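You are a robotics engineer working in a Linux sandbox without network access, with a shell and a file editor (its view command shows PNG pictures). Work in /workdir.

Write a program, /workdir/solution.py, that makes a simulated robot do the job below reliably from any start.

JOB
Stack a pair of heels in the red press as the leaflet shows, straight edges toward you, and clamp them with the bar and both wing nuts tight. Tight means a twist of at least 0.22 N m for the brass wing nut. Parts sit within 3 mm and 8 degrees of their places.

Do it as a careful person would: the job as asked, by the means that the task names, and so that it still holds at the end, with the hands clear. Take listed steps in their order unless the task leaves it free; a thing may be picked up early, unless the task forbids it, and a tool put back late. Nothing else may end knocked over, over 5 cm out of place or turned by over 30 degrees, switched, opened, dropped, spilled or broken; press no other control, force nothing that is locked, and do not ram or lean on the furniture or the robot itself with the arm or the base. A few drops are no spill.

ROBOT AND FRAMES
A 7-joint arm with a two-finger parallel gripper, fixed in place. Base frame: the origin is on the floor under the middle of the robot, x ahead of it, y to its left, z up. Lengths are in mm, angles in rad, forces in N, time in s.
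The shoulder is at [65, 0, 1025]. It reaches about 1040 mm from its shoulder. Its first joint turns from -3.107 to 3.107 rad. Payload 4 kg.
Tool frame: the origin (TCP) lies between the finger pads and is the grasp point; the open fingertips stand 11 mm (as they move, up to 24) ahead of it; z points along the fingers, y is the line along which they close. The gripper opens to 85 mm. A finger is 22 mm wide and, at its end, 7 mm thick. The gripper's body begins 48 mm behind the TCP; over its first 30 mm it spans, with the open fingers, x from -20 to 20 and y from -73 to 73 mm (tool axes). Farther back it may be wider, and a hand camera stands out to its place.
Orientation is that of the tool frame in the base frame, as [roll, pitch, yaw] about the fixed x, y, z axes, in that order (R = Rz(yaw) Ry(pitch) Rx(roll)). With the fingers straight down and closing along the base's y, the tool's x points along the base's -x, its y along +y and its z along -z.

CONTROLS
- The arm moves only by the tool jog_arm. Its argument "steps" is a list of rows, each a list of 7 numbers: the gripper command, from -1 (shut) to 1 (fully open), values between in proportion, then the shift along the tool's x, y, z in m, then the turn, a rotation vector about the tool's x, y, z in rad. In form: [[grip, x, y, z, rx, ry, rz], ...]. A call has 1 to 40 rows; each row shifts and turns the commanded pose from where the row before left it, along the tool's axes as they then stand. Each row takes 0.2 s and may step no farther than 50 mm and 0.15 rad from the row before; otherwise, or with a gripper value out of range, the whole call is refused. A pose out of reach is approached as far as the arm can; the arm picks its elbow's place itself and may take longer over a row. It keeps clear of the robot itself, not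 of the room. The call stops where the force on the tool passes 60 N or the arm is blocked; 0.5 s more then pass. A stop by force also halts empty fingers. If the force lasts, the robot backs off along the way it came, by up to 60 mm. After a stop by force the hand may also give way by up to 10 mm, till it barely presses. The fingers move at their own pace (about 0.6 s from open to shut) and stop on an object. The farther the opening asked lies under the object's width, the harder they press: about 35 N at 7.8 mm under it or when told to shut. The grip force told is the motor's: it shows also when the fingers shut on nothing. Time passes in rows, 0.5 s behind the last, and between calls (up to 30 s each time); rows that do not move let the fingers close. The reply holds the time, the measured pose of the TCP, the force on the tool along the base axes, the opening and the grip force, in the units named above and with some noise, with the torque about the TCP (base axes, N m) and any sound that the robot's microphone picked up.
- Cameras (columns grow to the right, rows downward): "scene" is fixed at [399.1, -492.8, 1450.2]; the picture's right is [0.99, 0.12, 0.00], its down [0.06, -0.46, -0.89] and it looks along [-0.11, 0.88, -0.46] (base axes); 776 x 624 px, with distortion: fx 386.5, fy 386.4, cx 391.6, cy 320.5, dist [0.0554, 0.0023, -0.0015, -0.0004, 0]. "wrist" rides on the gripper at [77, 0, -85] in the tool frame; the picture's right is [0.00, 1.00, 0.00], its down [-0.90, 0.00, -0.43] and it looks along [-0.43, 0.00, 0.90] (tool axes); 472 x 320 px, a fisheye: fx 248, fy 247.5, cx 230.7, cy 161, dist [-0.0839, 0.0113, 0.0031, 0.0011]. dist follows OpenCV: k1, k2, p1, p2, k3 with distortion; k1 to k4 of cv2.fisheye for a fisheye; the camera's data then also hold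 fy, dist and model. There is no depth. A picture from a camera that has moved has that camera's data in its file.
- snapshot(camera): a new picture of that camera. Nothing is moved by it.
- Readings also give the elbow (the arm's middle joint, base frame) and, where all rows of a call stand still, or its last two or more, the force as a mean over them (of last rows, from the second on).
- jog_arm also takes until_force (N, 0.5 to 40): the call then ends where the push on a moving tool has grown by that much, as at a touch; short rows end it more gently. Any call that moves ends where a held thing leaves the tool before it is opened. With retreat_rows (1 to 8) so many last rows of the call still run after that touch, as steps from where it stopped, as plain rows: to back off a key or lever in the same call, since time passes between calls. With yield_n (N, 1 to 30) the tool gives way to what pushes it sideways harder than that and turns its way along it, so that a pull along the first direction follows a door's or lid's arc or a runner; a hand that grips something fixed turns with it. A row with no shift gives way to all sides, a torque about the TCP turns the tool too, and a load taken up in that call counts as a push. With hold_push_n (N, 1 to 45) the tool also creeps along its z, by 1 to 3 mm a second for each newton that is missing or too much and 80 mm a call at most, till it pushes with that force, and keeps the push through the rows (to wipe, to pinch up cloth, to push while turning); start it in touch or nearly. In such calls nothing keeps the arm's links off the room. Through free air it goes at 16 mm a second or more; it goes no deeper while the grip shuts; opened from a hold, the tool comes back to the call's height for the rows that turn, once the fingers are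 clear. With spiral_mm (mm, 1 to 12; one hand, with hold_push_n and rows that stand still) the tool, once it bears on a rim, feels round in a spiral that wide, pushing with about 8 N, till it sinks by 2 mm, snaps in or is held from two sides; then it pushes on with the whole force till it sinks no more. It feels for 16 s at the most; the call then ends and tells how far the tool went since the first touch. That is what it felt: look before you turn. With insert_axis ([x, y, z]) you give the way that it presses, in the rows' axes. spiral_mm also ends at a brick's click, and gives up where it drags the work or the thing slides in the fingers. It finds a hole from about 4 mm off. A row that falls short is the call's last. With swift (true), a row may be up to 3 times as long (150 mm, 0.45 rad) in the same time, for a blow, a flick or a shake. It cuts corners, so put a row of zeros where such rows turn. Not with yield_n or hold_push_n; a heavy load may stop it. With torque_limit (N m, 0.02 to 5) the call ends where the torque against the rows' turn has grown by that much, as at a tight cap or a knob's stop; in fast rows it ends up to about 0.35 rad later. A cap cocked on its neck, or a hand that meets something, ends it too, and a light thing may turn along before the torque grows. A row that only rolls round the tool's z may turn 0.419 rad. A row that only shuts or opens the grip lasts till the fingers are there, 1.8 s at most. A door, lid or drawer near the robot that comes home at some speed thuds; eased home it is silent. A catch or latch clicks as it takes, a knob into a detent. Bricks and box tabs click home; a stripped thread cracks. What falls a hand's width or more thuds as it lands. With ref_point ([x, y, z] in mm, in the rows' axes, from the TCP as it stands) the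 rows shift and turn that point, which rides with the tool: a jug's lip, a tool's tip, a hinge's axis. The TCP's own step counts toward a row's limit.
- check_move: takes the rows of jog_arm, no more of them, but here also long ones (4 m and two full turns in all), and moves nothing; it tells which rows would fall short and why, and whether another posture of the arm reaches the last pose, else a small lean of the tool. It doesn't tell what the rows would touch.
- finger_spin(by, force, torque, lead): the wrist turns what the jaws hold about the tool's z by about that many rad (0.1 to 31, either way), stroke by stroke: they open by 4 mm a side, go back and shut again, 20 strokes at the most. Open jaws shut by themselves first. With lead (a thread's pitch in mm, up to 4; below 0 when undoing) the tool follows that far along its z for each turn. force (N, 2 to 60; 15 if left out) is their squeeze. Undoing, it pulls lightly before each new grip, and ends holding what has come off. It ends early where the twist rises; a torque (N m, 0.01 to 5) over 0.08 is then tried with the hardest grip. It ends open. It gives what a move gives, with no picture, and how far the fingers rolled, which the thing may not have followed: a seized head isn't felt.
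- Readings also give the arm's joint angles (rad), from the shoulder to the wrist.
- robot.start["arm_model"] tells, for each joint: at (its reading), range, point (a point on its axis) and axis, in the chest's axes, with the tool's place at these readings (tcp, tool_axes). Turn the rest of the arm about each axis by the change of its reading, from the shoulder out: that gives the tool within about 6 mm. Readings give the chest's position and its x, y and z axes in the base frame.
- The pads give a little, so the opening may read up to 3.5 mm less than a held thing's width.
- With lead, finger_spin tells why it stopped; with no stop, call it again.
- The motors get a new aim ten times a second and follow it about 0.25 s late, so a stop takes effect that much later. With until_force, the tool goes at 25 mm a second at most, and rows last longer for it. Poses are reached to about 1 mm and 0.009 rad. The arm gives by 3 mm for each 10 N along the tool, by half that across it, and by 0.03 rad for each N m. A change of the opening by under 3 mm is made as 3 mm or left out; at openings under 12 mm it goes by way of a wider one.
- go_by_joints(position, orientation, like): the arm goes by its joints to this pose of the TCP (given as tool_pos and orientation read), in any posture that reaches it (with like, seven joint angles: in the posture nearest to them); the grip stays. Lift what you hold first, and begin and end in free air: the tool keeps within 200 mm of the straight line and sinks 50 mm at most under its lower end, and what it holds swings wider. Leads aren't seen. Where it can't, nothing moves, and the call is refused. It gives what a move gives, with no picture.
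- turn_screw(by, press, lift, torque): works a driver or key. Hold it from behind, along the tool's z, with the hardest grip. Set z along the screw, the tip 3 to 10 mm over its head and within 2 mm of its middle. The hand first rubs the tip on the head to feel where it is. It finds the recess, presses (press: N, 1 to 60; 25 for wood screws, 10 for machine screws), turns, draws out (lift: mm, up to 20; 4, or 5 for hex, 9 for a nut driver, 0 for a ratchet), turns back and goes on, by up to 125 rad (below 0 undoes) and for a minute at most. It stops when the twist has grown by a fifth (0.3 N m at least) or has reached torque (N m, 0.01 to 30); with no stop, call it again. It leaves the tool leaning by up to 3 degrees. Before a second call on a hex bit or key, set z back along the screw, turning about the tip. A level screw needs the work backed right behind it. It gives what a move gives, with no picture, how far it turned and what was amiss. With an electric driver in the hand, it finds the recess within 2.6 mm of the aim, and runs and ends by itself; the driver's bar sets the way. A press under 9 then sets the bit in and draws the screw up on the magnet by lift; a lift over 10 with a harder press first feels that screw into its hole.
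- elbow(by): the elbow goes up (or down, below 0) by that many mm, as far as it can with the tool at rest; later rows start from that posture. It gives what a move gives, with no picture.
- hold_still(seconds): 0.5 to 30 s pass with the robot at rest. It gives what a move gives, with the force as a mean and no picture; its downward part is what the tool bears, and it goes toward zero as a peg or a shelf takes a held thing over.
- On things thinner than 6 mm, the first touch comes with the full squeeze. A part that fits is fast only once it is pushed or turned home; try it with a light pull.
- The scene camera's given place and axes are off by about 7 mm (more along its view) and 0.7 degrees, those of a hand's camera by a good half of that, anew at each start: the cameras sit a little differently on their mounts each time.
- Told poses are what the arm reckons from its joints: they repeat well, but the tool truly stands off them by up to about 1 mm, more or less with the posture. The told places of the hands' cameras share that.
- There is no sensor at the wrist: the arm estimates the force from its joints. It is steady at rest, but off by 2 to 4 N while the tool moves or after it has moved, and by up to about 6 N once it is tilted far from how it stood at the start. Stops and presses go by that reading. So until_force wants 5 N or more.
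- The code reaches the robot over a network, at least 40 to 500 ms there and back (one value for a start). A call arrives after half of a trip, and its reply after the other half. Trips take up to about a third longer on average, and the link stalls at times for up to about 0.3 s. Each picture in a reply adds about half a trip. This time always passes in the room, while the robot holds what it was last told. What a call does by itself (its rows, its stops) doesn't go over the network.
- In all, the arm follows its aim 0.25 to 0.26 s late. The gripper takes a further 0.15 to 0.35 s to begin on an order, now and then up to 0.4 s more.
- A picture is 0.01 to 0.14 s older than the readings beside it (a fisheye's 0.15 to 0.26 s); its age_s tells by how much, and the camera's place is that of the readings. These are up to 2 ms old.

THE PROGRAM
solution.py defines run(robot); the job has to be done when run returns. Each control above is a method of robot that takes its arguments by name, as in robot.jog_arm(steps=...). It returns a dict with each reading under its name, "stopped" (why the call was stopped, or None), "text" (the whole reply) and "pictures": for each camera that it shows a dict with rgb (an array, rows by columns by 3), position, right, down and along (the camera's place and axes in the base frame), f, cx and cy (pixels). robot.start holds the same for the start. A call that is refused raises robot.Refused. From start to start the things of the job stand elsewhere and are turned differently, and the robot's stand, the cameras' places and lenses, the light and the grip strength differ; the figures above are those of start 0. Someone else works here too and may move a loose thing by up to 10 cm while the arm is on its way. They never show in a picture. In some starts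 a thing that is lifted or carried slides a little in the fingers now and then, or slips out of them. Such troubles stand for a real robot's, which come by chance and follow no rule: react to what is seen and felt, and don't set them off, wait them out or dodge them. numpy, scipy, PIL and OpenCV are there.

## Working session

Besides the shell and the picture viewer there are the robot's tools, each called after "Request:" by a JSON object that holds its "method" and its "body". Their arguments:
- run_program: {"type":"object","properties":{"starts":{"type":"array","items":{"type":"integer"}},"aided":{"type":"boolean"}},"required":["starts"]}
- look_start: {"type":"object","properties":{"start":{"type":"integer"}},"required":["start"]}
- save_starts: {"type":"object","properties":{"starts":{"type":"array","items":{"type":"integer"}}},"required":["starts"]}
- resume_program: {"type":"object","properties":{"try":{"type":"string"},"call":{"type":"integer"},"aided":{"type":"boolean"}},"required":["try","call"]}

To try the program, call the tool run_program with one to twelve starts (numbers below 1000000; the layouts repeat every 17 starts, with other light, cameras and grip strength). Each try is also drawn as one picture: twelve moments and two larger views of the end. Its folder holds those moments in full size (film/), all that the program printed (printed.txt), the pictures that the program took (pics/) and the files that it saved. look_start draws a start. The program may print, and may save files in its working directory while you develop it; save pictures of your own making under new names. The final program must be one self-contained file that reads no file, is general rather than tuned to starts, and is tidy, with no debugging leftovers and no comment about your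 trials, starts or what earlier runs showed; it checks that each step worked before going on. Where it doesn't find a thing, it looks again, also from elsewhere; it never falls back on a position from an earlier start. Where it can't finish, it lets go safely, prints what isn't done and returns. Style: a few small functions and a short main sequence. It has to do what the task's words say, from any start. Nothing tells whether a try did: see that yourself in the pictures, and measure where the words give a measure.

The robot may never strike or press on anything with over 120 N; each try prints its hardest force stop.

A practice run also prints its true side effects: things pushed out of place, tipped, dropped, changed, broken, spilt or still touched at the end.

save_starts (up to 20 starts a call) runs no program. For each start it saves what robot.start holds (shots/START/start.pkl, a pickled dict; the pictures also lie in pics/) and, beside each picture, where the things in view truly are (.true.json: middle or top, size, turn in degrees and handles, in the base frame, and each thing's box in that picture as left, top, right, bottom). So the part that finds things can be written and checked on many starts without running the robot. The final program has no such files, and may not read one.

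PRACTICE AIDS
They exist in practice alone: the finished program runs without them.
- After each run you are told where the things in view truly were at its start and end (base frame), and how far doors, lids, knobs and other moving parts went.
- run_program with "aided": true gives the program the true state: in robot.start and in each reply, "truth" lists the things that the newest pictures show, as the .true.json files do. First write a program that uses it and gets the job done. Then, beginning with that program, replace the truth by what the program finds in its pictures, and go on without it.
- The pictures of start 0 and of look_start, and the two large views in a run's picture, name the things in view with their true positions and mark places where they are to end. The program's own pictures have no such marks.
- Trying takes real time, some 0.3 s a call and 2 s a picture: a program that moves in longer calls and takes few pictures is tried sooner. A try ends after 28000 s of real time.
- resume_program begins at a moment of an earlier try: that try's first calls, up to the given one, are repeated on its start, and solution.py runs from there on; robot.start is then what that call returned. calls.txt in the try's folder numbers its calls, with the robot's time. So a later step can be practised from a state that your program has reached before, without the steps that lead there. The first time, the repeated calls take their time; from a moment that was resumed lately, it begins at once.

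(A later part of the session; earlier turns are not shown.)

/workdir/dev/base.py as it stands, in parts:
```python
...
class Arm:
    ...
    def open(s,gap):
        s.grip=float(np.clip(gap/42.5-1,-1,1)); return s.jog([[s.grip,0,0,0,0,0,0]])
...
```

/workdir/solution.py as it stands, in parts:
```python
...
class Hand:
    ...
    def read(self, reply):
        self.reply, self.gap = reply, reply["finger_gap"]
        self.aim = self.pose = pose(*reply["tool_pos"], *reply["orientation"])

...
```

View /tmp/a.png

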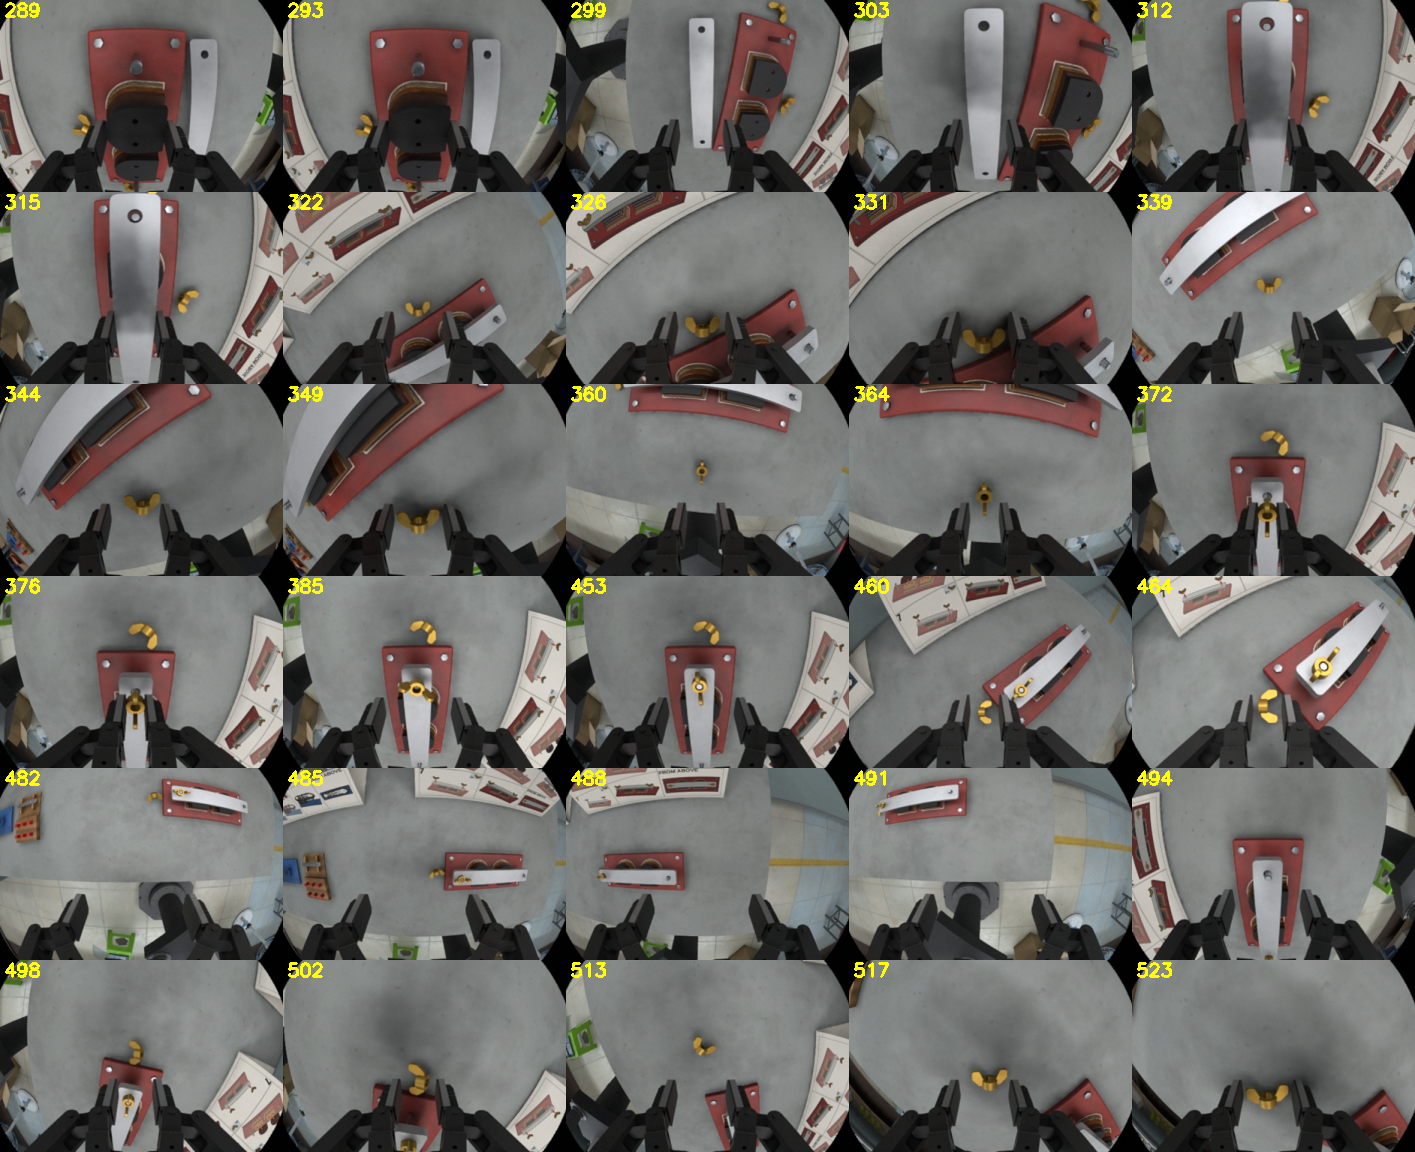

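View /workdir/runs/080_start1081/film.png

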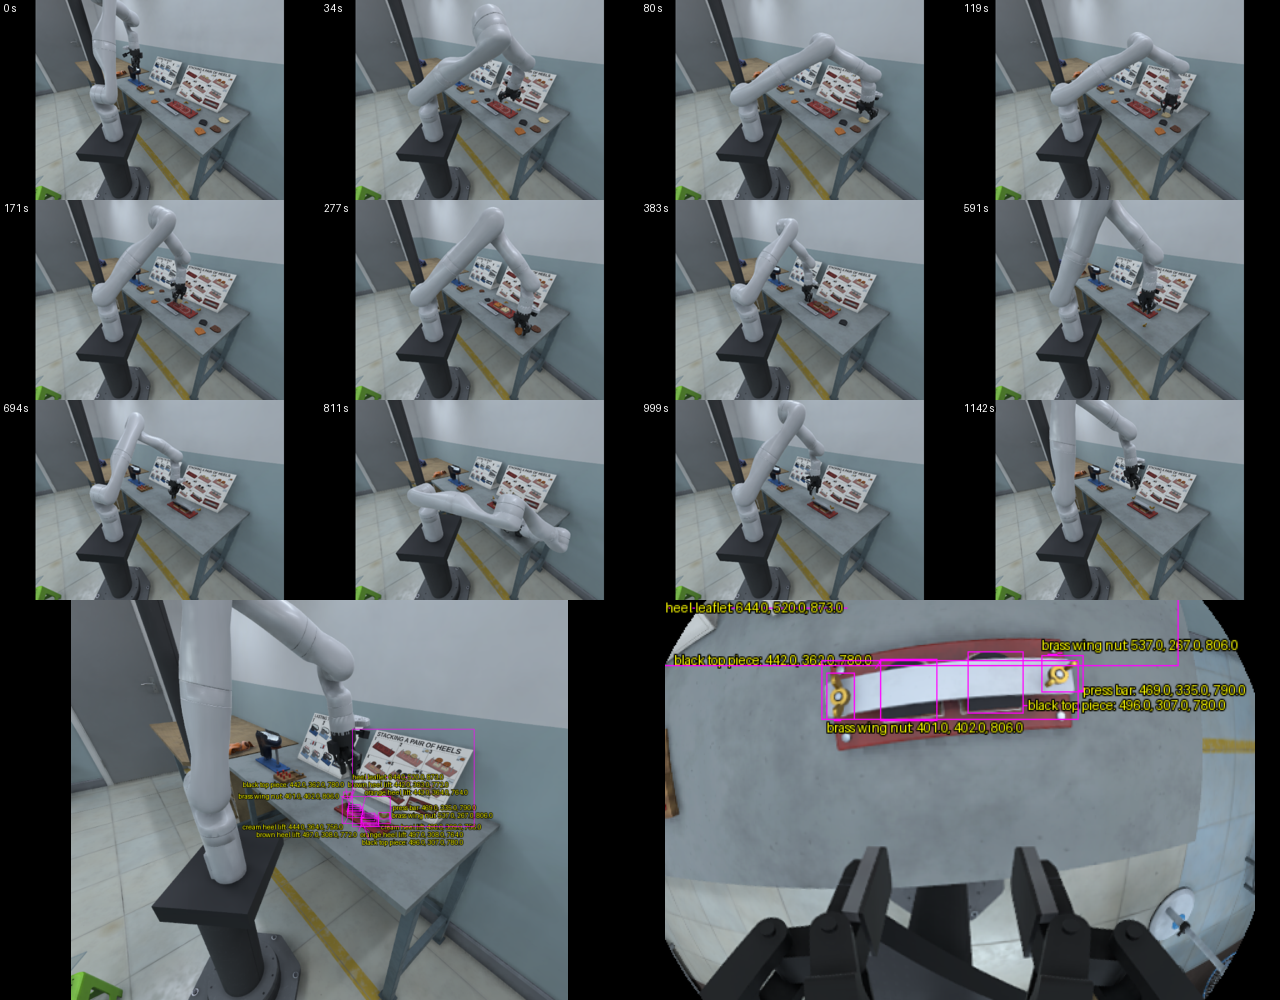

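```bash
cd /workdir; cmp solution.py runs/080_start1081/solution.py && echo "identical to the file that was tried"; python3 -c "
import ast,re
s=open('solution.py').read(); ast.parse(s)
print('debug or file access:', re.findall(r'\b(?:note|keep|dump|open)\(|pickle|truth', s))
print([l for l in s.splitlines() if l.startswith(('import','from'))])"; tail -18 solution.py
```

```text
identical to the file that was tried
debug or file access: []
['from contextlib import suppress', 'from dataclasses import dataclass, replace', 'from itertools import product, takewhile', 'import cv2', 'import numpy as np', 'from scipy import ndimage', 'from scipy.optimize import least_squares', 'from scipy.spatial import ConvexHull', 'from scipy.spatial.transform import Rotation', 'from scipy.stats import theilslopes']
    clear_hand(hand, bench)
    raise Trouble("a step failed again and again")


def run(robot):
    hand, to_do = Hand(robot), list(STEPS)
    try:
        bench = Bench(calibrate(hand, find_press(hand)))
        insist(survey, hand, bench)
        while to_do:
            step, *details = to_do[0]
            insist(step, hand, bench, *details)
            to_do.pop(0)
        withdraw(hand, bench)
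        print("Done: both heels are stacked and clamped.")
    except (Trouble, robot.Refused) as trouble:
        print(f"Stopped, as {trouble}. Not done:", [(step.__name__, *details) for step, *details in to_do])
        back_off(hand)
```

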